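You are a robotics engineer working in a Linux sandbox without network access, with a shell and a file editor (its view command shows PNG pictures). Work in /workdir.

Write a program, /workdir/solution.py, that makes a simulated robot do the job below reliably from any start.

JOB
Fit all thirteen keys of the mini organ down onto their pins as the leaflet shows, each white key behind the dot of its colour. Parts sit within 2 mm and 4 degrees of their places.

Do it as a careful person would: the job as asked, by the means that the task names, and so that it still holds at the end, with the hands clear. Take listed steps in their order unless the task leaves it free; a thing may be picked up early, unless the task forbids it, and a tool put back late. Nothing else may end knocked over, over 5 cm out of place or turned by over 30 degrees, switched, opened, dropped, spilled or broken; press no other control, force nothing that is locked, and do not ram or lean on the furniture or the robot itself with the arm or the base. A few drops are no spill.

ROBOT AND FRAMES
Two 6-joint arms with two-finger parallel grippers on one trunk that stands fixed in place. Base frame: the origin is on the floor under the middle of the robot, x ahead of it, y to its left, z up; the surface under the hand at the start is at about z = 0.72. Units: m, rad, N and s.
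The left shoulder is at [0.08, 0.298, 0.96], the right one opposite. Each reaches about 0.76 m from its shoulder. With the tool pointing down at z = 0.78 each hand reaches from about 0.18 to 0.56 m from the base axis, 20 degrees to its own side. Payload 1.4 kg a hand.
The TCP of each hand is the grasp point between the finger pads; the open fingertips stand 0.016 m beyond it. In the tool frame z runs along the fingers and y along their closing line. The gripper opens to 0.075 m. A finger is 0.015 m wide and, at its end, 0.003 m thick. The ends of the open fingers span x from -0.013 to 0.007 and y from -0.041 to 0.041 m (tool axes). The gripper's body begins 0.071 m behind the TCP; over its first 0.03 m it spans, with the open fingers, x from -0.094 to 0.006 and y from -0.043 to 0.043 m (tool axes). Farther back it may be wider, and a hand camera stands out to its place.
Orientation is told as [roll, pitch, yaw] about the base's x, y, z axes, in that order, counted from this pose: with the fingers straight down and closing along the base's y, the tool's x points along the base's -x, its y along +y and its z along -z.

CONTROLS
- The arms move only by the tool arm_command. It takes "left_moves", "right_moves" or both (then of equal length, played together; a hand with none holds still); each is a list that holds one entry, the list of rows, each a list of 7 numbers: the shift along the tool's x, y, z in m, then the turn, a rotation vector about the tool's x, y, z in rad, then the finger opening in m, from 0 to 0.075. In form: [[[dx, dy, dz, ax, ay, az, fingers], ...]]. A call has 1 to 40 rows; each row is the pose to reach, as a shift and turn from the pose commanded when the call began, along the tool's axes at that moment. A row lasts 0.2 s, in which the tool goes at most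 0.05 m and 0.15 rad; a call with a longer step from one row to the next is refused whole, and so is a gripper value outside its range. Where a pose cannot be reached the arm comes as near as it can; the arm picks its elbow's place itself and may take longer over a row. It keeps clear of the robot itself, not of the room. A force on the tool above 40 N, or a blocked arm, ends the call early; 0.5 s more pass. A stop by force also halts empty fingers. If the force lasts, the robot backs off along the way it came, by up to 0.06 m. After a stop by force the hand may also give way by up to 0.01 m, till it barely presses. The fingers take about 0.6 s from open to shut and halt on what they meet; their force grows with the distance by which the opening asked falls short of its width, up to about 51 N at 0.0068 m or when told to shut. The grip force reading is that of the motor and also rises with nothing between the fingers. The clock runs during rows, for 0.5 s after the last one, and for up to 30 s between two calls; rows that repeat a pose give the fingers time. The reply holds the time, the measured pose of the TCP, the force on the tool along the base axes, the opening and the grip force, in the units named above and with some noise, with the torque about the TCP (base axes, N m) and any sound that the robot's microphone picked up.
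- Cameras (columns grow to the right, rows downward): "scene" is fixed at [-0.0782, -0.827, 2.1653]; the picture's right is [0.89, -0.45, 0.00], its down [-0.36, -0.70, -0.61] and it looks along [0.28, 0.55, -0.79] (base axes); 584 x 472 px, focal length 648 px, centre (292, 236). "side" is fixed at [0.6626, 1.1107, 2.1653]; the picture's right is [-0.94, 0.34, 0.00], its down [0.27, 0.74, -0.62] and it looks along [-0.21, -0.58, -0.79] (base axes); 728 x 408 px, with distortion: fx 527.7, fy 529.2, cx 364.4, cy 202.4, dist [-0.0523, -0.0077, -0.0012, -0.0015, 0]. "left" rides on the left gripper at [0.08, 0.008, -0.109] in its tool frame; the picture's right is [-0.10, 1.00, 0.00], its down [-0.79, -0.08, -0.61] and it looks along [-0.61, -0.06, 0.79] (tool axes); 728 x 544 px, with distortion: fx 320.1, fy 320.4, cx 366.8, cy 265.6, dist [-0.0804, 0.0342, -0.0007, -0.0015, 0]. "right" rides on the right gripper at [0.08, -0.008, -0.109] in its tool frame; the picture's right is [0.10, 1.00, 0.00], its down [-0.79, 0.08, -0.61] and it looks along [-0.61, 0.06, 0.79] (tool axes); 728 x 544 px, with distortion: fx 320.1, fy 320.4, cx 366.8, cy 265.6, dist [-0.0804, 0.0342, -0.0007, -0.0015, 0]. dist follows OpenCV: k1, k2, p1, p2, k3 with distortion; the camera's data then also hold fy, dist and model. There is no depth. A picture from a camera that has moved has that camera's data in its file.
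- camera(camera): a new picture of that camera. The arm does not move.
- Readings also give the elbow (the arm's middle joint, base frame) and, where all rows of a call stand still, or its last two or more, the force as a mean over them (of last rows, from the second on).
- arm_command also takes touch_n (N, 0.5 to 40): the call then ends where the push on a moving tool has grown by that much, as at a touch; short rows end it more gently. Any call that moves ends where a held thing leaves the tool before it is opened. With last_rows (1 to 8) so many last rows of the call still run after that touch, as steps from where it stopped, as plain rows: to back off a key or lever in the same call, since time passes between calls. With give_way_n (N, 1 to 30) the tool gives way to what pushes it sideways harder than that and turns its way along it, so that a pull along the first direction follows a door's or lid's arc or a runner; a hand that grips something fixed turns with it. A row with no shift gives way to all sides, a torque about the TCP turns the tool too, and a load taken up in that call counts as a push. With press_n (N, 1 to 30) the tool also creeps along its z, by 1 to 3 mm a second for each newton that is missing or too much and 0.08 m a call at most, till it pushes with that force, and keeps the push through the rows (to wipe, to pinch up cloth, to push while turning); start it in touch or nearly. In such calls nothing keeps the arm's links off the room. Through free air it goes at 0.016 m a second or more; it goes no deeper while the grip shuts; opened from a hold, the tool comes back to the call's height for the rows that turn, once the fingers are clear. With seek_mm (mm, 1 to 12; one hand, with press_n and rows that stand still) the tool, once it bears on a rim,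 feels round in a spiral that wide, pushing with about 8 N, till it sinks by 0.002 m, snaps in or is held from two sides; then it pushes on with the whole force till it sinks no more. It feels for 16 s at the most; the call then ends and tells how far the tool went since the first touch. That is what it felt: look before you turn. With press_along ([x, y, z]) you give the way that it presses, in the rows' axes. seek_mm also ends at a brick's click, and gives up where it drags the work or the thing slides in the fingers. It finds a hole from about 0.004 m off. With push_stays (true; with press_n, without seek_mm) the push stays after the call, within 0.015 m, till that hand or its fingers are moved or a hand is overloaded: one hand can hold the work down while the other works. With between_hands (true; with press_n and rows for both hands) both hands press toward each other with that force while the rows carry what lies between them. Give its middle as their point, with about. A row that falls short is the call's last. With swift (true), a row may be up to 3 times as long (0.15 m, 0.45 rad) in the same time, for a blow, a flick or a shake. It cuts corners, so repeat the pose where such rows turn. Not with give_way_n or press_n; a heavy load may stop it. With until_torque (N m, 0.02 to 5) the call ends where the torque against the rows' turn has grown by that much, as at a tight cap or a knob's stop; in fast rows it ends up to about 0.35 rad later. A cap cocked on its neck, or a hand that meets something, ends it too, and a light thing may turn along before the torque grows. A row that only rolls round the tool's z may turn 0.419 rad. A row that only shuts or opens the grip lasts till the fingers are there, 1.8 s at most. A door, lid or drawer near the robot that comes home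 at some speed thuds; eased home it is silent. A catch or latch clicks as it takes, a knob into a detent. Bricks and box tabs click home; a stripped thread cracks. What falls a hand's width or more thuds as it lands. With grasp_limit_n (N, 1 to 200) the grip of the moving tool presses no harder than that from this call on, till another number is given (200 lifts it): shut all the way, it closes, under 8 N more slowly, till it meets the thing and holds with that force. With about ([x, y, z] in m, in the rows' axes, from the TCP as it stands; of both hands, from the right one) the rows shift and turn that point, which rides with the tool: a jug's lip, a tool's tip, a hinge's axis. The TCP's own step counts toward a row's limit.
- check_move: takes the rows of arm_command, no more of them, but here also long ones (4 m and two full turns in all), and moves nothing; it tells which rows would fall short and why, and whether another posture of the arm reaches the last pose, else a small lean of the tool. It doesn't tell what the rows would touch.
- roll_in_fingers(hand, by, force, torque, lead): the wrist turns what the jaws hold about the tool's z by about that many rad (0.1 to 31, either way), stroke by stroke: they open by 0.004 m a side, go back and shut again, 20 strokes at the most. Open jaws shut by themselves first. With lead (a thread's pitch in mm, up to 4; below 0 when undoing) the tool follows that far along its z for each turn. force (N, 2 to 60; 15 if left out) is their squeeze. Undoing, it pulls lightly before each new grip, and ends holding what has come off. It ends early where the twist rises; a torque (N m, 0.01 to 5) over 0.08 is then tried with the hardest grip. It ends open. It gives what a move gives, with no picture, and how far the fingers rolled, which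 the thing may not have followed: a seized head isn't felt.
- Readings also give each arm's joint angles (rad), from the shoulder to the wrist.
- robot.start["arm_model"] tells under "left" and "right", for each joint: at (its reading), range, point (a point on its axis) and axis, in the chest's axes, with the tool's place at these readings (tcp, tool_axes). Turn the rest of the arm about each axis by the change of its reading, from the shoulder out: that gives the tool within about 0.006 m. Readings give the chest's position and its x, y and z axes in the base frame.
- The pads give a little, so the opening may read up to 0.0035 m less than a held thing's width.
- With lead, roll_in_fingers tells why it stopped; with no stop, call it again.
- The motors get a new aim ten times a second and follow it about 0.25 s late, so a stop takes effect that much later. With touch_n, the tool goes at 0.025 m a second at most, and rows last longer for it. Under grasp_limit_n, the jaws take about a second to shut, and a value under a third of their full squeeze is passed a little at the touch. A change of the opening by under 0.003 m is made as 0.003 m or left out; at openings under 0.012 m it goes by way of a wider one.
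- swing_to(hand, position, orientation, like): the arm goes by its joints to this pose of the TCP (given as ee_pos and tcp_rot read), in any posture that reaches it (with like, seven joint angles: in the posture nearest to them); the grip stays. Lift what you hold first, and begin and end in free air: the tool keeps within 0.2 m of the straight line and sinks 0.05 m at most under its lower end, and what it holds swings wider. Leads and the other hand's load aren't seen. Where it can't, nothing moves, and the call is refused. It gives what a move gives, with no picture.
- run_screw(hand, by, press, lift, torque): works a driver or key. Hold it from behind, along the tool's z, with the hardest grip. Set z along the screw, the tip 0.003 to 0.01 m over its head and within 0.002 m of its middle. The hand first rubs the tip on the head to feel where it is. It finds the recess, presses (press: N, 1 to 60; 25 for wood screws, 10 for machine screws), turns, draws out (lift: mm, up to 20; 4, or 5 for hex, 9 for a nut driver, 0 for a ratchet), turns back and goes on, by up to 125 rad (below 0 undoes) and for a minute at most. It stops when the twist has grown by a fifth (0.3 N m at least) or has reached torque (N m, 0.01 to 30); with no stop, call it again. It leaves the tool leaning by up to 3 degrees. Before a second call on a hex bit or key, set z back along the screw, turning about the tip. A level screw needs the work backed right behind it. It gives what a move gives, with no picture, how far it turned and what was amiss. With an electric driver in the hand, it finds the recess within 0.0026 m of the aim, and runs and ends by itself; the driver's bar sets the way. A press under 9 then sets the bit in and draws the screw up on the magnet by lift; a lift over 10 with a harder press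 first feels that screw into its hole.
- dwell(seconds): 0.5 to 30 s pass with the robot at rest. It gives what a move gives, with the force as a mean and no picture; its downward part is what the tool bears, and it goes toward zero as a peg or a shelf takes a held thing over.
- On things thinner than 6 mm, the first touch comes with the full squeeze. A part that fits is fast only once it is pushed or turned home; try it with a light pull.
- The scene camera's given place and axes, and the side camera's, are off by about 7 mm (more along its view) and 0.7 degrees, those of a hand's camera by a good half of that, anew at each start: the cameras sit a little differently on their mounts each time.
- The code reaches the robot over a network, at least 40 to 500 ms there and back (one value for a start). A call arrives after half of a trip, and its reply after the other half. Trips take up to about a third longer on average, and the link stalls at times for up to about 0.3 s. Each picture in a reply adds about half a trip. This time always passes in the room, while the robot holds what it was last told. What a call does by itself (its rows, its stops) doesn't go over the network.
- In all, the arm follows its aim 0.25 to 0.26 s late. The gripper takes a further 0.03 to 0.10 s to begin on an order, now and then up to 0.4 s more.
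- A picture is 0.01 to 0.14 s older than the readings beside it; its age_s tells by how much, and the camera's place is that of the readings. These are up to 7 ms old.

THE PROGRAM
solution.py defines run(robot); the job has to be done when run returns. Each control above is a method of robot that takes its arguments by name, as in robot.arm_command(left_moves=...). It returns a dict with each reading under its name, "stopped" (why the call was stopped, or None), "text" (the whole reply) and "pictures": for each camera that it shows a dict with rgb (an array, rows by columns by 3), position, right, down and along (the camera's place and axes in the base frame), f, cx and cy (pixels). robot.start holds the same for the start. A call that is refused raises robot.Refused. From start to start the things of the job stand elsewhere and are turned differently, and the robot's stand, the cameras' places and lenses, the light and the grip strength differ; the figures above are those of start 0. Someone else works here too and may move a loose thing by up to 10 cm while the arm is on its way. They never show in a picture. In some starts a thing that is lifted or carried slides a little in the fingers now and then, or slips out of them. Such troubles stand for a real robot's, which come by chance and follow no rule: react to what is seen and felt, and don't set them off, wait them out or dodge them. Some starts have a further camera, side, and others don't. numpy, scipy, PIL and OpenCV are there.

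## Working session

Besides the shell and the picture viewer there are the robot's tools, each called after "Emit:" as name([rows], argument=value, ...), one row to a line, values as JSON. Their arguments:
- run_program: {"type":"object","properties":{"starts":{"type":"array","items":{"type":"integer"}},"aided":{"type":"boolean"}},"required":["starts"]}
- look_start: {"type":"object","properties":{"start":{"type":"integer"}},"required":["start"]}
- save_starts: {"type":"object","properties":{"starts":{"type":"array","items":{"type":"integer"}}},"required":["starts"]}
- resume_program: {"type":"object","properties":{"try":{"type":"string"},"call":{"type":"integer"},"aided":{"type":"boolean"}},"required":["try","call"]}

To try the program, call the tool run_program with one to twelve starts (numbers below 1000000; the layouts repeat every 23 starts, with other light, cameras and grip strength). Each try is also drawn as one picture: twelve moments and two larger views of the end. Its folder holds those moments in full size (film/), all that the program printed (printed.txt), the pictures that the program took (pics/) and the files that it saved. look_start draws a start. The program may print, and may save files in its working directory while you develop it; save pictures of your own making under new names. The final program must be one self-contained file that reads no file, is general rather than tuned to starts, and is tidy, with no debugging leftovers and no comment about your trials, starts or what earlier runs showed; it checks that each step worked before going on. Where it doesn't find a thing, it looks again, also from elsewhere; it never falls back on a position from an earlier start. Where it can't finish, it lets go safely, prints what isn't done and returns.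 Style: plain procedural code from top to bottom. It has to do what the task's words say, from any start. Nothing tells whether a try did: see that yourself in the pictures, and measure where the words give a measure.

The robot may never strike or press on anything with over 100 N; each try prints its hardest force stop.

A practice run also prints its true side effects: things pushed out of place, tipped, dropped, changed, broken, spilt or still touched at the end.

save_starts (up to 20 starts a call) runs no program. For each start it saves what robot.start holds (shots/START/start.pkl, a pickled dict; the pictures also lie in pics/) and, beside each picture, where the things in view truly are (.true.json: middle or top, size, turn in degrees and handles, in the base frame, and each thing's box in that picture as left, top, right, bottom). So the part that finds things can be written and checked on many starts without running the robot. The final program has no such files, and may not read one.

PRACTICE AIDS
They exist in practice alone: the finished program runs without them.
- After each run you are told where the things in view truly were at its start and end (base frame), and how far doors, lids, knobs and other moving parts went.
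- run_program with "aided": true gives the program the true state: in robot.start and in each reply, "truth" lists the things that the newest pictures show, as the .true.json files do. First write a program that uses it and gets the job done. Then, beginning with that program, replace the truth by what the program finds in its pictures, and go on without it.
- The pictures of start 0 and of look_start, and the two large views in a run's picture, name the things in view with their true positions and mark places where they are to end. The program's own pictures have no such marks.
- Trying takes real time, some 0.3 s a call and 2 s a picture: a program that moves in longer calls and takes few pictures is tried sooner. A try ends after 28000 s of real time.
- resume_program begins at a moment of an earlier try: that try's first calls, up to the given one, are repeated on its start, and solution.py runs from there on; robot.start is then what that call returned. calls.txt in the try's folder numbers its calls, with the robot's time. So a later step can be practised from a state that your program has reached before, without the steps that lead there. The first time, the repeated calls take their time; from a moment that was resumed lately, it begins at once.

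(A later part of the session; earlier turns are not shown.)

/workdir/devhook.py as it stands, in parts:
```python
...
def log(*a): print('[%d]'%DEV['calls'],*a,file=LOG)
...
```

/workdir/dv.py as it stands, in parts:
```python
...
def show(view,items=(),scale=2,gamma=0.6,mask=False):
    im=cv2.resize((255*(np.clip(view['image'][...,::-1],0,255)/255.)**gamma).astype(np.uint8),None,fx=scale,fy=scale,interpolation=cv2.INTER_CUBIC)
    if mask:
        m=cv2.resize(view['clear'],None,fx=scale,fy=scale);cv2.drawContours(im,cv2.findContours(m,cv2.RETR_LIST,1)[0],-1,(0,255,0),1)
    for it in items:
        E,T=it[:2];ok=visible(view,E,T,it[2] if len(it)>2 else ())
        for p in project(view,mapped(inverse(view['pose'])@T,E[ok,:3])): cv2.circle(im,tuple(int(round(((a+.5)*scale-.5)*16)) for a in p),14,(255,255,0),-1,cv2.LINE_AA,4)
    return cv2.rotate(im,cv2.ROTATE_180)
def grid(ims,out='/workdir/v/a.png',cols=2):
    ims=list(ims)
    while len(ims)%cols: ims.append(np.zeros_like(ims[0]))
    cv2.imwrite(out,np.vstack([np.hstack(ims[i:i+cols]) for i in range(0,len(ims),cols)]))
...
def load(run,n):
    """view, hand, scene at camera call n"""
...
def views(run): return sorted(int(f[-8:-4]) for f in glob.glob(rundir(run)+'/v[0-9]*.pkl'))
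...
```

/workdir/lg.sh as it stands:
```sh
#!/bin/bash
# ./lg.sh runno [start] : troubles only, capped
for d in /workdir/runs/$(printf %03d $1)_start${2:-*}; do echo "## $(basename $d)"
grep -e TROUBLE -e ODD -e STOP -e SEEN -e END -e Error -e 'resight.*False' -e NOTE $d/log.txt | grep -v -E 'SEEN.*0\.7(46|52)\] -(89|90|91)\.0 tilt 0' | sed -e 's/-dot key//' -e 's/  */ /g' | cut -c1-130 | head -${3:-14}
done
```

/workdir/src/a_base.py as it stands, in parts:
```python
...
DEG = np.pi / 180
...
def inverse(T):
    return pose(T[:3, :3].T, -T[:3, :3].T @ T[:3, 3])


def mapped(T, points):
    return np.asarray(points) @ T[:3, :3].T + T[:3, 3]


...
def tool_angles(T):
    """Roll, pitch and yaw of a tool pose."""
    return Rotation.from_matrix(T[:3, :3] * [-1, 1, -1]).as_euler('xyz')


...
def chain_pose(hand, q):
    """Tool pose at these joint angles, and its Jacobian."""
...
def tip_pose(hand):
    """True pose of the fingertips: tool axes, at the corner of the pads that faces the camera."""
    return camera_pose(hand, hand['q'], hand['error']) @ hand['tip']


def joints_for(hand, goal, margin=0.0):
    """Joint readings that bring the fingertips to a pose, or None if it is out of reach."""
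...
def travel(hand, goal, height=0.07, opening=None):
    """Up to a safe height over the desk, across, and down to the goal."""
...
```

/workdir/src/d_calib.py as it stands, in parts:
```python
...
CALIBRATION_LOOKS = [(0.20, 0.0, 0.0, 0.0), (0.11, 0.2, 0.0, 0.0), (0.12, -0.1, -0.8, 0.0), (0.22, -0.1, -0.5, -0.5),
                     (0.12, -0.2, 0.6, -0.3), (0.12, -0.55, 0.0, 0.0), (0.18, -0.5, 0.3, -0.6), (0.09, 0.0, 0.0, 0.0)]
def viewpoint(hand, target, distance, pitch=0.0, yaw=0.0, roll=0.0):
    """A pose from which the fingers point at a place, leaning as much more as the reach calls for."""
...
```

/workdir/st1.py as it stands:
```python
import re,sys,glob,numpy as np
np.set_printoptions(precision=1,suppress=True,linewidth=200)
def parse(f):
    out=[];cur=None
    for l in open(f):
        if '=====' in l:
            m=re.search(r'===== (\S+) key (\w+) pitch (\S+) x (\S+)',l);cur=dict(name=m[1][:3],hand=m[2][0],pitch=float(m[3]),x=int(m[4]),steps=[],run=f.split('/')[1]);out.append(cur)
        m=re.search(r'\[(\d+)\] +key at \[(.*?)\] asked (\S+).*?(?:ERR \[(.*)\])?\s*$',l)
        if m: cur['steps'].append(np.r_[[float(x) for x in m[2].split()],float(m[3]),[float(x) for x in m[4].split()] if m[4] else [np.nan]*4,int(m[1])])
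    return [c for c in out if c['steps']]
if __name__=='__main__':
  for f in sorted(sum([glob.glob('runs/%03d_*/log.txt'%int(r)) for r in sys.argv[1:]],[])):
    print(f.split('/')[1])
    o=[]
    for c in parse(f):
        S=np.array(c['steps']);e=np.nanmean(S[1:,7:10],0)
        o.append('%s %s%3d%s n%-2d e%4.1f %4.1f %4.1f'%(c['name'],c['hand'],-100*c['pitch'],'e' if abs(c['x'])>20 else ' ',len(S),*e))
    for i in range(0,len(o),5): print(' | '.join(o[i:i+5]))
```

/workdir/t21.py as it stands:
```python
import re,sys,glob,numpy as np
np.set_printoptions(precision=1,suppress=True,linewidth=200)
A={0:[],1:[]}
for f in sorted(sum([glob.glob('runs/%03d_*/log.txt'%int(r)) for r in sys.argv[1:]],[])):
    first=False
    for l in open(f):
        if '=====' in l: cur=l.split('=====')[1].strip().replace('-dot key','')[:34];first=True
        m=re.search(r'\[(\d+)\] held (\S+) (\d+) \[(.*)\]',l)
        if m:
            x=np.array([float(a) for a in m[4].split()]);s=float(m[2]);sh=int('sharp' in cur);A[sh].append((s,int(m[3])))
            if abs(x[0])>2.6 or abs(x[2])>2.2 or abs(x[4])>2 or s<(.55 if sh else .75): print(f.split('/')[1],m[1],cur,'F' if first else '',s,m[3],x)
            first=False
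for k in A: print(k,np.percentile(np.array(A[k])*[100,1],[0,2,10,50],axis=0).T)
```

```bash
cd /workdir && ./lg.sh 27 '*' 9 | head -90; echo; grep -v '^\[[0-9]*\]  *move' runs/027_start21/log.txt | tail -14 | cut -c1-200
```

```text
## 027_start13
[68] SEEN red [0.37, 0.283, 0.73] -108.0 tilt 0 prev [ 418. 205. 730. -102. 0.]
[68] resight red False 0.06 7 [ 0. -1.85 0.06 0.01 -0. -1.07]
[68] TROUBLE the red is not where it was
[295] SEEN pink [0.515, -0.28, 0.73] -7.0 tilt 0 prev [ 514. -282. 773. -7. 0.]
[399] SEEN sharp key [0.342, 0.033, 0.736] -127.0 tilt 0 prev [ 344. 34. 775. -127. 1.]
[499] SEEN sharp key [0.328, -0.189, 0.736] 17.0 tilt 0 prev [ 327. -190. 778. 17. 0.]
[528] END 13 seated 819s
## 027_start14
[286] SEEN black [0.297, 0.238, 0.731] -85.0 tilt 0 prev [288. 193. 730. -96. 0.]
[286] resight black False 0.33 35 [ 4.49 5.39 0. -0.01 0.02 6.06]
[286] TROUBLE the black is not where it was
[290] SEEN black [0.306, 0.287, 0.73] -80.0 tilt 0 prev [297. 238. 731. -85. 0.]
[310] SEEN black [0.294, 0.219, 0.73] -19.0 tilt 0 prev [294. 218. 770. -19. 0.]
[329] NOTE blocked
[387] ODD {'stopped in row 4 (left hand)': 'the held thing left the tool; the commanded pose is now the measured one'}
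[387] STOP stopped in row 4 (left hand): the held thing left the tool; the commanded pose is now the measured one
[387] TROUBLE the left arm was stopped: stopped in row 4 (left hand): the held thing left the tool; the commanded pose is now the 
## 027_start15
[158] SEEN green [0.369, -0.208, 0.73] -73.0 tilt 0 prev [ 316. -272. 730. -73. 0.]
[158] resight green False 0.11 12 [ 0. 1.56 0.03 -0. -0. 0.57]
[158] TROUBLE the green is not where it was
[270] SEEN pink [0.478, -0.233, 0.73] 6.0 tilt 0 prev [ 478. -233. 774. 6. 1.]
[418] SEEN sharp key [0.299, -0.169, 0.736] -114.0 tilt 0 prev [ 299. -170. 777. -114. 0.]
[462] SEEN sharp key [0.298, -0.168, 0.736] -91.0 tilt 0 prev [ 299. -169. 777. -90. 2.]
[507] SEEN sharp key [0.272, -0.144, 0.736] 18.0 tilt 0 prev [ 271. -143. 778. 18. 0.]
[535] END 13 seated 751s
## 027_start16
[119] SEEN orange [0.526, -0.042, 0.73] -90.0 tilt 0 prev [525. -42. 774. -90. 1.]
[179] SEEN green [0.366, -0.141, 0.73] -81.0 tilt 0 prev [ 399. -183. 730. -80. 0.]
[179] resight green False 0.23 24 [-5.06 12.82 0.12 -0.03 0.02 -0.25]
[179] TROUBLE the green is not where it was
[191] ===== green left pitch -0.30 x -11 NOTE crowded
[375] NOTE blocked
[417] NOTE blocked
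[457] NOTE blocked
[471] NOTE blocked
## 027_start17
[114] ===== orange left pitch -0.40 x -45 NOTE crowded
[119] SEEN orange [0.49, -0.101, 0.73] -103.0 tilt 0 prev [ 492. -100. 774. -103. 1.]
[264] NOTE blocked
[371] SEEN sharp key [0.324, 0.222, 0.736] -31.0 tilt 0 prev [323. 222. 777. -31. 1.]
[379] ODD {'stopped in row 4 (left hand)': 'the held thing left the tool; the commanded pose is now the measured one'}
[379] STOP stopped in row 4 (left hand): the held thing left the tool; the commanded pose is now the measured one
[379] TROUBLE the left arm was stopped: stopped in row 4 (left hand): the held thing left the tool; the commanded pose is now the 
[382] SEEN sharp key [0.356, 0.205, 0.736] -41.0 tilt 0 prev [324. 222. 736. -31. 0.]
[429] NOTE blocked
## 027_start18
[102] ODD {'stopped in row 5 (right hand)': 'the held thing left the tool; the commanded pose is now the measured one'}
[102] STOP stopped in row 5 (right hand): the held thing left the tool; the commanded pose is now the measured one
[102] TROUBLE the right arm was stopped: stopped in row 5 (right hand): the held thing left the tool; the commanded pose is now th
[105] SEEN orange [0.423, -0.031, 0.76] -105.0 tilt 50 prev [ 440. -102. 730. -91. 0.]
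[166] TROUBLE the orange is nowhere to be seen
[228] TROUBLE the orange is nowhere to be seen
[290] TROUBLE the orange is nowhere to be seen
[352] TROUBLE the orange is nowhere to be seen
[414] TROUBLE the orange is nowhere to be seen
## 027_start19
[96] SEEN orange [0.517, -0.06, 0.73] -86.0 tilt 0 prev [583. -75. 730. -87. 0.]
[96] resight orange False 0.22 25 [-4.58 18.58 0.27 -0.04 -0.02 -1.51]
[96] TROUBLE the orange is not where it was
[193] SEEN green [0.432, -0.053, 0.73] -125.0 tilt 0 prev [ 432. -55. 771. -125. 1.]
[430] NOTE blocked
[506] SEEN sharp key [0.366, 0.005, 0.736] -173.0 tilt 0 prev [ 368. 6. 780. -173. 1.]
[536] END 13 seated 818s
## 027_start20
[331] SEEN sharp key [0.343, 0.117, 0.736] -113.0 tilt 0 prev [ 343. 116. 775. -113. 1.]
[383] NOTE blocked
[398] NOTE blocked
[413] NOTE blocked
[426] NOTE blocked
[441] NOTE blocked
[456] NOTE blocked
[457] TROUBLE the sharp key does not go onto its pins
[468] SEEN sharp key [0.453, -0.236, 0.736] -160.0 tilt 0 prev [ 454. -237. 778. -161. 2.]
## 027_start21
[44] ODD {'stops so far': '1, the hardest at 43 N', 'stopped in row 19 (right hand)': 'the force on the tool passed its limit at 4
[44] STOP stopped in row 19 (right hand): the force on the tool passed its limit at 43 N (the readings are from after the stop); t
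[45] ODD {'stops so far': '1, the hardest at 43 N'}
[46] ODD {'stops so far': '1, the hardest at 43 N'}
[47] ODD {'stops so far': '1, the hardest at 43 N'}
[48] ODD {'stops so far': '1, the hardest at 43 N'}
[49] ODD {'stops so far': '1, the hardest at 43 N'}
[49] END 0 seated 81s
## 027_start22
[402] SEEN sharp key [0.292, 0.079, 0.736] -126.0 tilt 0 prev [ 292. 79. 774. -126. 1.]
[471] END 13 seated 663s
## 027_start9
[177] SEEN green [0.225, -0.227, 0.73] 19.0 tilt 0 prev [ 225. -228. 772. 19. 0.]
[316] SEEN black [0.318, 0.177, 0.73] -89.0 tilt 0 prev [321. 177. 769. -89. 0.]

[33] cal right 0.83 273 [ 9.72 -4.08 -7.83 -0.12  1.42 -2.11]
[35] cal right 0.79 279 [-3.58  7.51  9.14  1.53 -0.41 -0.02]
[37] cal right 0.79 278 [ 0.17 -0.55 -0.34  0.14 -0.14 -0.03]
[39] cal right 0.84 269 [-0.96  3.25 -1.18  0.33  0.07  0.14]
[41] cal right 0.76 248 [ 0.19 -0.72 -0.51  0.26 -0.05  0.28]
[43] cal right 0.83 287 [-0.36 -0.55  0.03  0.13 -0.13  0.02]
[44] ODD {'stops so far': '1, the hardest at 43 N', 'stopped in row 19 (right hand)': 'the force on the tool passed its limit at 43 N (the readings are from after the stop); the commanded pose is now 
[44] STOP stopped in row 19 (right hand): the force on the tool passed its limit at 43 N (the readings are from after the stop); the commanded pose is now the measured one
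[45] ODD {'stops so far': '1, the hardest at 43 N'}
[46] ODD {'stops so far': '1, the hardest at 43 N'}
[47] ODD {'stops so far': '1, the hardest at 43 N'}
[48] ODD {'stops so far': '1, the hardest at 43 N'}
[49] ODD {'stops so far': '1, the hardest at 43 N'}
[49] END 0 seated 81s
```

View /workdir/runs/027_start21/film.png

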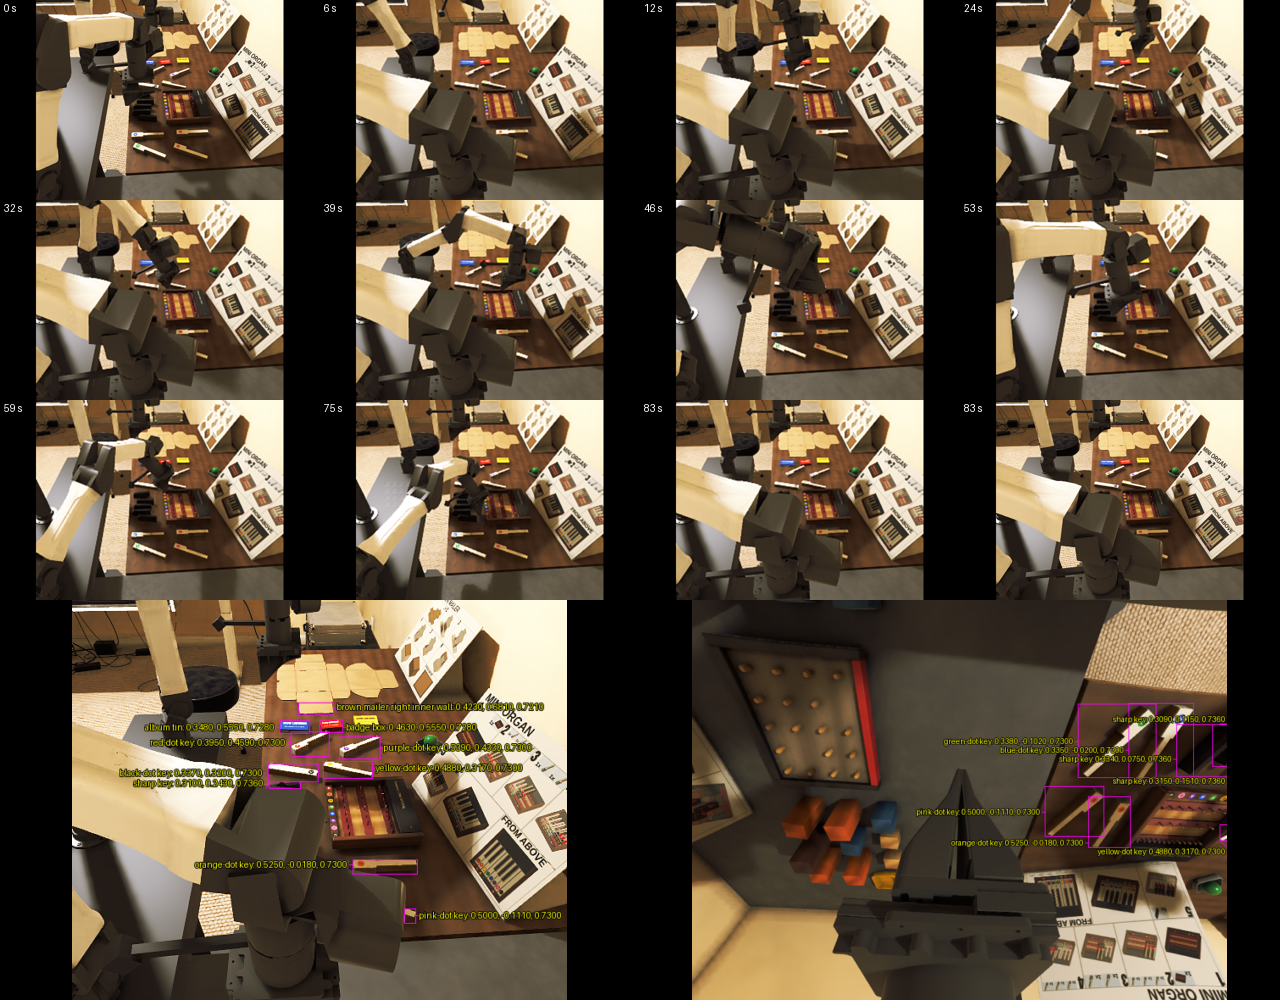

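```bash
cd /workdir && sed -n '42,47p' runs/027_start21/calls.txt | cut -c1-400; ls runs/027_start21/film; cat > t29.py <<'E'
from dv import *
v,h,sc=load('27/21',43);F=sc['frame']['pose'];print(F[:3,3],tip_pose(h)[:3,3],tool_angles(tip_pose(h)),h['error'][:6],h['error'][6:12]/DEG)
for d,p,y,r in CALIBRATION_LOOKS:
    g=viewpoint(h,mapped(F,[-.03,0,.02]),d,p,-y,-r)
    if g is not None: print(d,g[:3,3]*1e3,tool_angles(g),joints_for(h,g),(g@inverse(h['tip']))[:3,3]*1e3)
E
python3 t29.py
```

```text
42 69.5 s arm_command
43 69.7 s camera
44 74.7 s arm_command
45 76.2 s arm_command
46 77.3 s arm_command
47 78.2 s arm_command
00_0s.png
01_6s.png
02_12s.png
03_24s.png
04_32s.png
05_39s.png
06_46s.png
07_53s.png
08_59s.png
09_75s.png
10_83s.png
11_83s.png
[0.52 0.15 0.72] [0.44 0.14 0.85] [ 0.3 -0.3 -0.6] [-0.   -0.01  0.   -0.01 -0.01 -0.01] [-0.11  0.88 -0.55 -1.14 -0.72 -2.57]
0.2 [363.95 145.14 892.97] [ 0.  -0.7  0. ] [1.1  0.89 0.88 1.02 2.17 1.02] [220.43 137.85 942.17]
0.11 [421.93 145.14 824.13] [ 0.  -0.7  0. ] [1.   1.07 0.82 0.84 2.14 0.92] [278.41 137.85 873.33]
0.12 [452.71 103.87 845.31] [-0.  -0.5  0.8] [0.8  0.99 0.86 0.82 1.57 0.04] [366.75   4.9  922.04]
0.22 [477.38  16.53 917.83] [ 0.5 -0.4  0.5] [0.49 0.94 0.71 1.12 1.06 0.02] [409.42 -98.95 989.36]
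0.12 [444.8  135.   849.52] [ 0.3 -0.3 -0.6] [0.84 1.12 0.58 1.1  1.81 1.39] [327.82 160.02 943.12]
0.12 [420.17 145.14 835.53] [ 0.   -0.65  0.  ] [0.99 1.11 0.67 0.98 2.09 0.93] [279.29 137.85 891.84]
0.18 [394.71  69.09 870.37] [ 0.6 -0.5 -0.3] [0.79 0.42 1.89 0.09 1.65 0.94] [258.48  28.05 923.55]
0.09 [434.81 145.14 808.84] [ 0.  -0.7  0. ] [0.98 1.13 0.77 0.82 2.13 0.9 ] [291.29 137.85 858.04]
```

```bash
cd /workdir && cat > t30.py <<'E'
from dv import *
import dv
v,h,sc=load('27/21',43);F=sc['frame']['pose'];h['partner']=dict(parked=True)
def sa(hand,aims):
    for a in aims: T=chain_pose(hand,a)[0];print(a,T[:3,3]*1e3,tool_angles(T))
    raise SystemExit
dv.send_aims=sa
print(h['limits'].T,h['q'])
d,p,y,r=CALIBRATION_LOOKS[6];g=viewpoint(h,mapped(F,[-.03,0,.02]),d,p,-y,-r)
travel(h,g,height=.1)
E
python3 t30.py
```

```text
[[-2.58 -1.54  0.03 -1.54  0.03 -2.06]
 [ 3.02  2.06  3.05  1.54  3.11  2.06]] [0.84 1.11 0.59 1.1  1.8  1.39]
[0.83 0.94 0.91 0.89 1.8  1.34] [441.25 125.77 873.73] [ 0.35 -0.3  -0.6 ]
[0.83 0.83 1.12 0.74 1.79 1.28] [434.09 117.28 875.56] [ 0.39 -0.32 -0.56]
[0.83 0.74 1.29 0.61 1.78 1.22] [427.42 108.36 877.38] [ 0.43 -0.34 -0.52]
[0.82 0.66 1.43 0.49 1.77 1.17] [420.76  99.44 879.2 ] [ 0.46 -0.37 -0.49]
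[0.82 0.59 1.56 0.38 1.75 1.11] [414.11  90.54 881.03] [ 0.5  -0.39 -0.45]
[0.81 0.53 1.68 0.28 1.72 1.05] [407.46  81.63 882.86] [ 0.54 -0.42 -0.41]
[0.8  0.47 1.79 0.18 1.69 0.99] [400.81  72.73 884.7 ] [ 0.58 -0.44 -0.37]
[0.78 0.41 1.89 0.09 1.65 0.94] [394.16  63.83 886.53] [ 0.61 -0.46 -0.33]
```

View /workdir/runs/027_start21/film/09_75s.png

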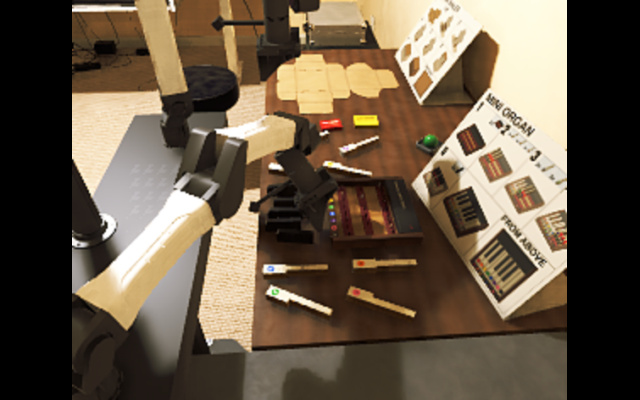

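```bash
cd /workdir && sed -i 's/CALIBRATION_LOOKS\[6\]/CALIBRATION_LOOKS[5]/' t30.py && python3 t30.py
```

```text
[[-2.58 -1.54  0.03 -1.54  0.03 -2.06]
 [ 3.02  2.06  3.05  1.54  3.11  2.06]] [0.84 1.11 0.59 1.1  1.8  1.39]
[0.86 1.16 0.52 1.14 1.82 1.35] [440.65 138.54 865.57] [ 0.28 -0.31 -0.58]
[0.87 1.2  0.44 1.19 1.85 1.31] [438.28 139.67 864.36] [ 0.25 -0.34 -0.53]
[0.88 1.25 0.34 1.24 1.87 1.27] [435.91 140.78 863.14] [ 0.23 -0.37 -0.48]
[0.89 1.3  0.23 1.29 1.89 1.23] [433.41 141.72 861.87] [ 0.21 -0.4  -0.43]
[0.9  1.33 0.18 1.32 1.92 1.19] [430.55 142.21 860.44] [ 0.18 -0.43 -0.38]
[0.92 1.33 0.18 1.31 1.94 1.15] [429.12 144.54 859.61] [ 0.17 -0.46 -0.33]
[0.93 1.3  0.23 1.28 1.97 1.11] [427.31 146.42 863.38] [ 0.15 -0.49 -0.29]
[0.94 1.36 0.14 1.32 1.99 1.08] [424.13 146.47 857.11] [ 0.11 -0.52 -0.23]
[0.96 1.41 0.05 1.36 2.02 1.04] [420.81 146.23 852.64] [ 0.07 -0.54 -0.18]
[0.97 1.48 0.05 1.42 2.05 1.  ] [403.89 126.05 812.31] [-0.1  -0.5  -0.05]
[0.98 2.05 0.05 1.52 2.07 0.97] [302.88 -21.77 568.65] [-0.67 -0.09  0.17]
[1.   2.05 0.05 1.52 2.1  0.93] [303.28 -21.53 570.89] [-0.69 -0.09  0.23]
```

```bash
cd /workdir && grep -v '^\[[0-9]*\]  *move' runs/027_start18/log.txt | sed -n '/===== orange/,+12p' | cut -c1-170; cat > t31.py <<'E'
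from dv import *
V=[n for n in views('27/18') if n>102][:4]
grid([show(load('27/18',n)[0],scale=1,gamma=.8) for n in V]);print(V)
print([t for t in load('27/18',V[0])[2]['truth'] if 'orange' in t['name']])
E
python3 t31.py
```

```text
[90] ===== orange-dot key right pitch -0.20 x -45   
[95] dot 1 [0.24 0.02 0.3  0.65 0.97 0.76 0.54 0.6 ]
[95] resight orange-dot key True 1.00 114 [ 1.38  0.9   0.25 -0.03  0.04  0.01]
[97] dot 1 [0.24 0.05 0.34 0.69 1.   0.79 0.56 0.63]
[97] resight orange-dot key True 1.00 114 [-0.33  0.11 -0.22 -0.01 -0.02  0.05]
[99] at grip [-0.83  0.08 -0.53  0.16 -0.01 -0.02]
[100] shut F [-0.2, -0.1, -0.4] gap 21.5
[102] ODD {'stopped in row 5 (right hand)': 'the held thing left the tool; the commanded pose is now the measured one'}
[102] STOP stopped in row 5 (right hand): the held thing left the tool; the commanded pose is now the measured one
[102] TROUBLE the right arm was stopped: stopped in row 5 (right hand): the held thing left the tool; the commanded pose is now the measured one
[105] SEEN orange-dot key [0.423, -0.031, 0.76] -105.0 tilt 50 prev [ 440. -102.  730.  -91.    0.]
[105] survey right [0.45 0.04] yel1.59 gre1.21 blu1.53 pur1.48 pin1.53 bla1.47 sha1.38 sha1.50 sha1.44 sha1.43 sha1.48
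[108] survey left [0.45 0.11] yel1.59 gre1.21 blu1.53 pur1.60 pin1.53 bla1.47 sha1.38 sha1.50 sha1.44 sha1.43 sha1.48
[105, 108, 110, 112]
[{'name': 'orange-dot key', 'centre': [0.423, -0.031, 0.76], 'size': [0.022, 0.135, 0.021], 'yaw': -105.0, 'tilt': 50, 'foot_top_z': [0.739, 0.782]}]
```

View /workdir/v/a.png

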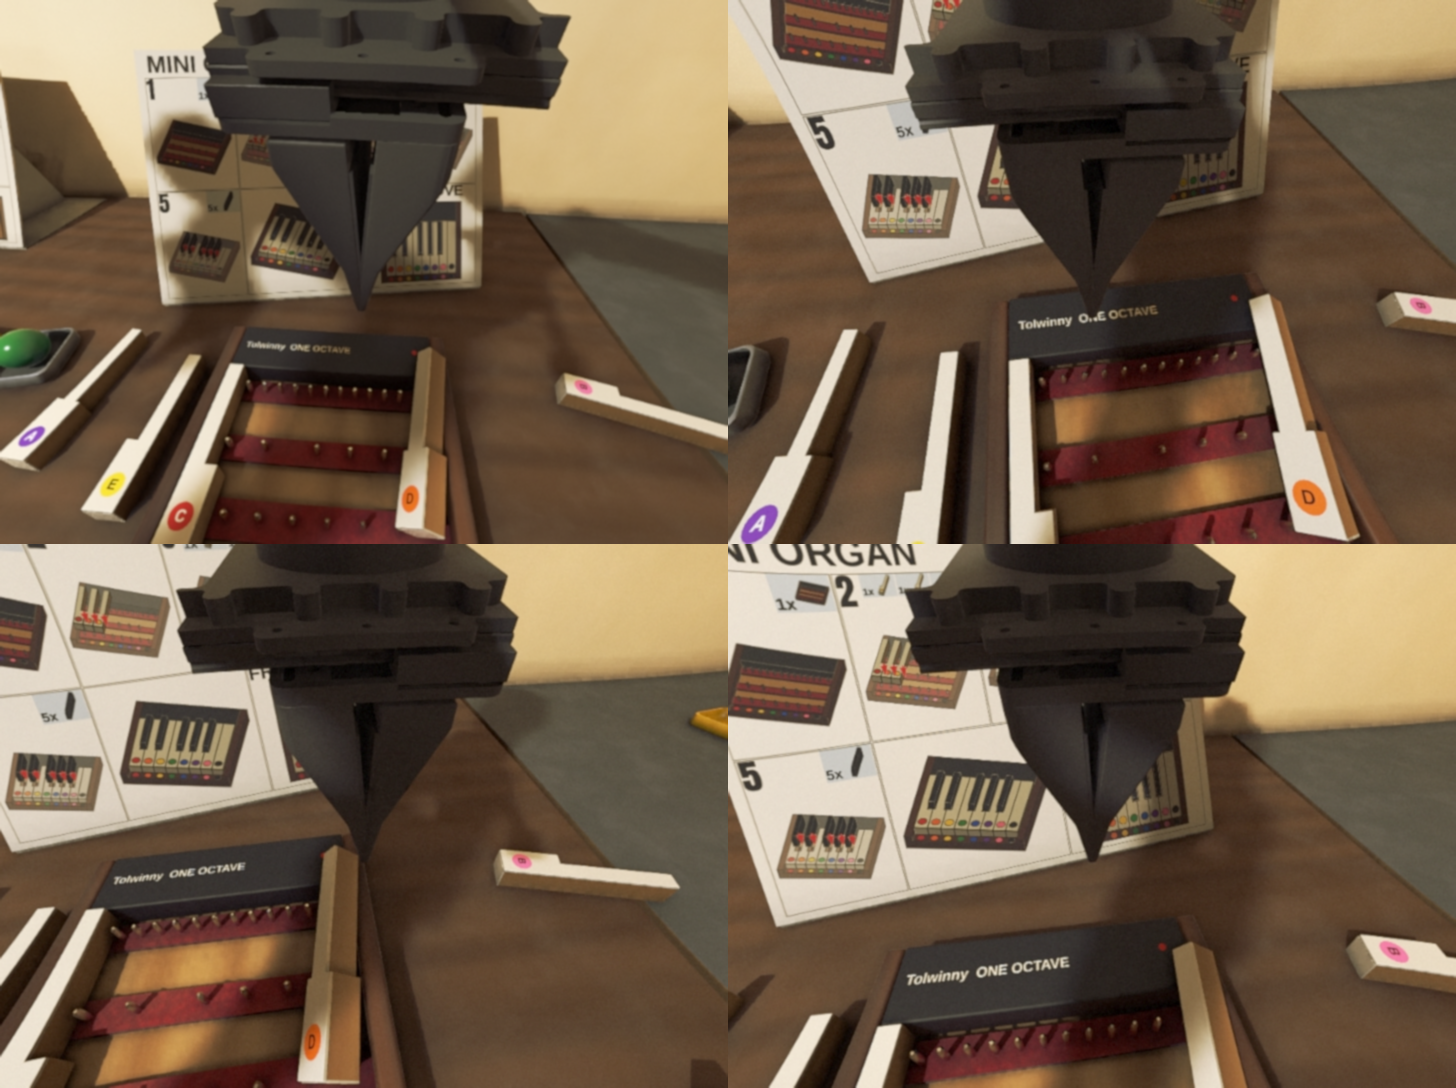

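```bash
cd /workdir && python3 t21.py 27 | awk '{print substr($0,1,130)}' | head -24; for r in 027_start14 027_start17; do grep -v '^\[[0-9]*\]  *move' runs/$r/log.txt | grep -B7 -A6 'STOP' | grep -e ===== -e shut -e STOP -e SEEN | cut -c1-130; done; python3 st1.py 27 | cut -c1-190 | grep -A4 -e start16 -e start20
```

```text
027_start13 92 red left pitch -0.20 x -11 F 0.7 52 [-1.2 -0.1 -0.4  0.3  0.1 -0. ]
027_start13 162 yellow left pitch -0.20 x -45 F 0.66 60 [-2.7  0.1  0.1 -0.2  0.3  0.3]
027_start13 254 purple left pitch -0.45 x -45 F 0.67 61 [ 0.  -0.   0.6  0.3 -0.2 -0. ]
027_start14 429 sharp key left pitch -0.20 x -4 F 0.93 64 [ 1.7 -0.2 -3.  -0.4 -0.1  0.3]
027_start14 456 sharp key left pitch 0.05 x -4  (' F 0.74 34 [ 5.1 -0.   0.   0.1 -0.4  0.1]
027_start19 121 orange left pitch -0.45 x -45 F 0.96 90 [-2.9 -0.1 -1.  -0.   0.6 -0. ]
027_start20 140 yellow left pitch -0.15 x -45 F 0.66 60 [-0.5 -0.1  0.8 -0.1  0.1  0. ]
027_start20 229 purple left pitch -0.40 x -45 F 0.71 65 [-2.5 -0.1 -0.3  0.2  0.5 -0.1]
027_start20 231 purple left pitch -0.40 x -45  0.69 63 [-0.1  0.   0.  -0.   0.1  0. ]
027_start20 233 purple left pitch -0.40 x -45  0.7 64 [-0.  0.  0.  0. -0.  0.]
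027_start20 373 sharp key right pitch -0.15 x -28 F 0.93 52 [ 5.5 -0.   0.5 -0.   1.5 -0.2]
027_start9 445 sharp key right pitch 0.05 x -4 F 0.9 62 [ 3.1  0.1 -1.1  0.3  0.1 -0.2]
0 [[66.  77.4 87.  97. ]
 [50.  55.  62.  73. ]]
1 [[60. 68. 78. 93.]
 [23. 25. 33. 64.]]
[375] ===== sharp key left pitch 0.00 x -4  ('->', array([0.28, 0.07]), 36) 
[382] shut F [-0.1, 0.4, 1.5] gap 11.5
[387] STOP stopped in row 4 (left hand): the held thing left the tool; the commanded pose is now the measured one
[391] SEEN sharp key [0.293, 0.074, 0.736] -54.0 tilt 0 prev [293.  75. 775. -55.   1.]
[391] ===== sharp key left pitch -0.10 x -4   
[369] ===== sharp key left pitch -0.15 x -4   
[371] SEEN sharp key [0.324, 0.222, 0.736] -31.0 tilt 0 prev [323. 222. 777. -31.   1.]
[377] shut F [0.7, 0.3, 0.1] gap 11.4
[379] STOP stopped in row 4 (left hand): the held thing left the tool; the commanded pose is now the measured one
[382] SEEN sharp key [0.356, 0.205, 0.736] -41.0 tilt 0 prev [324. 222. 736. -31.   0.]
[382] ===== sharp key left pitch -0.15 x -4   
027_start16
red l 15  n6  e-0.8  0.5  1.3 | ora l 35e n5  e-1.0 -0.1  1.1 | yel l 20  n5  e-0.4  0.2  0.3 | gre l 30  n6  e-0.7  0.2  0.8 | blu l 30e n7  e-1.2  0.5  0.9
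pur l 50e n6  e-1.5  0.3  0.8 | pin r 50e n5  e-0.9  0.2  0.1 | bla l 30e n7  e-1.0 -0.0  0.7 | sha l 30  n11 e-0.4  0.0  0.7 | sha l 35  n11 e-0.4  0.1  0.4
sha l 30e n19 e-1.6  0.1  2.2 | sha l 35e n7  e-1.1  0.0  0.8 | sha l 40e n20 e-0.9 -0.2  0.8
027_start17
--
027_start20
red l 10  n6  e-0.6  0.2  1.1 | ora r 15  n6  e-0.4 -0.2  0.5 | yel l 15e n5  e-1.2  0.3  1.2 | gre r  0  n5  e-0.6 -0.2  0.4 | blu r  0  n5  e-0.4 -0.1 -0.2
pur l 40e n7  e-1.4  0.1  0.7 | pin r  0  n6  e-0.1  0.1 -0.0 | bla r  0  n6  e 0.3 -0.2  0.2 | sha l 20e n7  e 0.5 -0.1 -0.2 | sha r 15e n35 e 0.0 -0.1  0.0
sha r 20  n5  e-0.2 -0.4  0.5 | sha r 10  n5  e 0.6 -0.3  0.1 | sha r  5  n6  e 0.8 -0.5 -1.0 | sha r -5  n7  e 0.5  0.0 -0.1
027_start21
```

```bash
cd /workdir && grep -v '^\[[0-9]*\]  *move' runs/027_start20/log.txt | sed -n '/^\[36[0-9]\]/p;/^\[37[0-5]\]/p;/^\[45[7-9]\]/,/^\[50[0-9]\]/p' | grep -v frame | sed -e 's/  */ /g' | cut -c1-150 | head -32; cat > t32.py <<'E'
from st1 import *
R={0:[],1:[]}
for f in sorted(glob.glob('runs/02[567]_*/log.txt')):
    for c in parse(f):
        sh=int(c['name']=='sha')
        if sh and '027' not in f: continue
        S=np.array(c['steps']);k=[i for i in range(1,len(S)) if S[:i,6].min()>15];e=np.nanmean(S[k,7:10],0)
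        if not np.isnan(e[0]): R[sh].append([1,-c['pitch'],abs(c['x'])>20,*e])
for sh in R:
    A=np.array(R[sh]);b=np.linalg.lstsq(A[:,:3],A[:,3:],rcond=None)[0];print(len(A),'\n',b.T,'res',(A[:,3:]-A[:,:3]@b).std(0),'raw',A[:,3:].std(0))
E
python3 t32.py
```

```text
[360] STATE sharp key 515s
[360] ===== sharp key right pitch -0.15 x -28 
[364] resight sharp key True 0.80 59 [-3.1 -1.2 -0.39 0. -0.05 0.01]
[366] resight sharp key True 0.73 54 [-1.34 0.89 -0.41 -0.01 0. -0.27]
[368] at grip [ 1.14 0.03 0.03 0.02 -0.21 0.07]
[369] shut F [-0.8, -0.1, 0.9] gap 11.3
[373] held 0.93 52 [ 5.47 -0.02 0.48 -0. 1.52 -0.23]
[373] key at [-16.34 -2.14 42.27 -0.09 1.29 -0.17] asked 40.0 F [0.5, -0.1, 1.8] gap 11.3 ERR [ -0.8 0.3 0.4 -180.2]
[375] key at [-1.34 0.92 25.44 0.19 0.38 0.03] asked 26.0 F [3.4, 2.7, -0.3] gap 11.3 ERR [ 0.2 0.3 0.5 -180. ]
[457] TROUBLE the sharp key does not go onto its pins
[461] held 0.82 23 [-0.36 -0.06 0.28 0.06 1.17 0.25]
[464] laid [-0.17 0.29 -1.15 -0.01 0.1 0.01]
[465] ===== sharp key right pitch -0.20 x -4 
[468] SEEN sharp key [0.453, -0.236, 0.736] -160.0 tilt 0 prev [ 454. -237. 778. -161. 2.]
[468] resight sharp key True 0.70 52 [-3.69 -0.51 1.06 -0.02 0.19 1.36]
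[470] resight sharp key True 0.65 48 [-0. -0.29 -0.57 -0.01 0.05 -0.16]
[472] at grip [-0.46 0.74 -0.44 0.21 0.08 -0.07]
[473] shut F [-1.2, 0.0, 1.8] gap 10.8
[477] held 1.00 68 [ 0.71 0.02 -1.56 0.32 0.82 -0.39]
[477] key at [-26.28 1.51 38.88 0.42 0.54 -0.18] asked 40.0 F [-0.2, 0.3, 0.7] gap 10.8 ERR [ 0.2 -0.1 1. -0.2]
[479] key at [ 0.16 -1.03 26.35 -0.24 0.1 0.24] asked 26.0 F [2.1, 1.9, -0.8] gap 10.8 ERR [-0.3 -0.6 0.5 0.2]
[481] key at [-1. 0.53 19.3 0.04 0.1 0.15] asked 19.9 F [0.5, -0.2, 0.6] gap 10.8 ERR [-0.5 -0.1 0.4 0.2]
[483] key at [ 0.22 0.12 12.41 0.16 -0.07 0.07] asked 12.8 F [0.4, 0.1, -0.1] gap 10.8 ERR [-0.3 -0.5 0.5 0.1]
[485] key at [-0.22 -0.05 6.49 -0.03 0.12 -0.05] asked 5.9 F [-0.2, 0.2, -0.5] gap 10.8 ERR [ 0.3 -0.6 0.6 -0. ]
[492] pressed [-0.34 -0.98 -0.21] F [-1.8, -0.9, 2.4] gap 0.0
[493] STATE sharp key 706s
[493] ===== sharp key right pitch 0.05 x -4 ('->', array([ 0.34, -0.01]), 96) 
[495] resight sharp key True 0.84 62 [ 0.47 1.35 -0.77 0.02 -0.03 -0.37]
[497] resight sharp key True 0.86 64 [-0.78 -0.22 -0.79 0.01 0. 0.2 ]
[499] at grip [ 0.19 -0.79 0.1 -0.24 0.27 -0.05]
[500] shut F [-0.2, -0.6, 1.2] gap 11.6
165 
 [[-0.3 -0.6 -0.5]
 [-0.   0.2 -0. ]
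 [ 0.6 -1.   0.4]] res [0.3 0.2 0.4] raw [0.4 0.2 0.5]
46 
 [[ 0.7 -1.  -0.9]
 [ 0.  -0.  -0.1]
 [-0.5  1.6  1.2]] res [0.4 0.3 0.8] raw [0.6 0.3 0.9]
```

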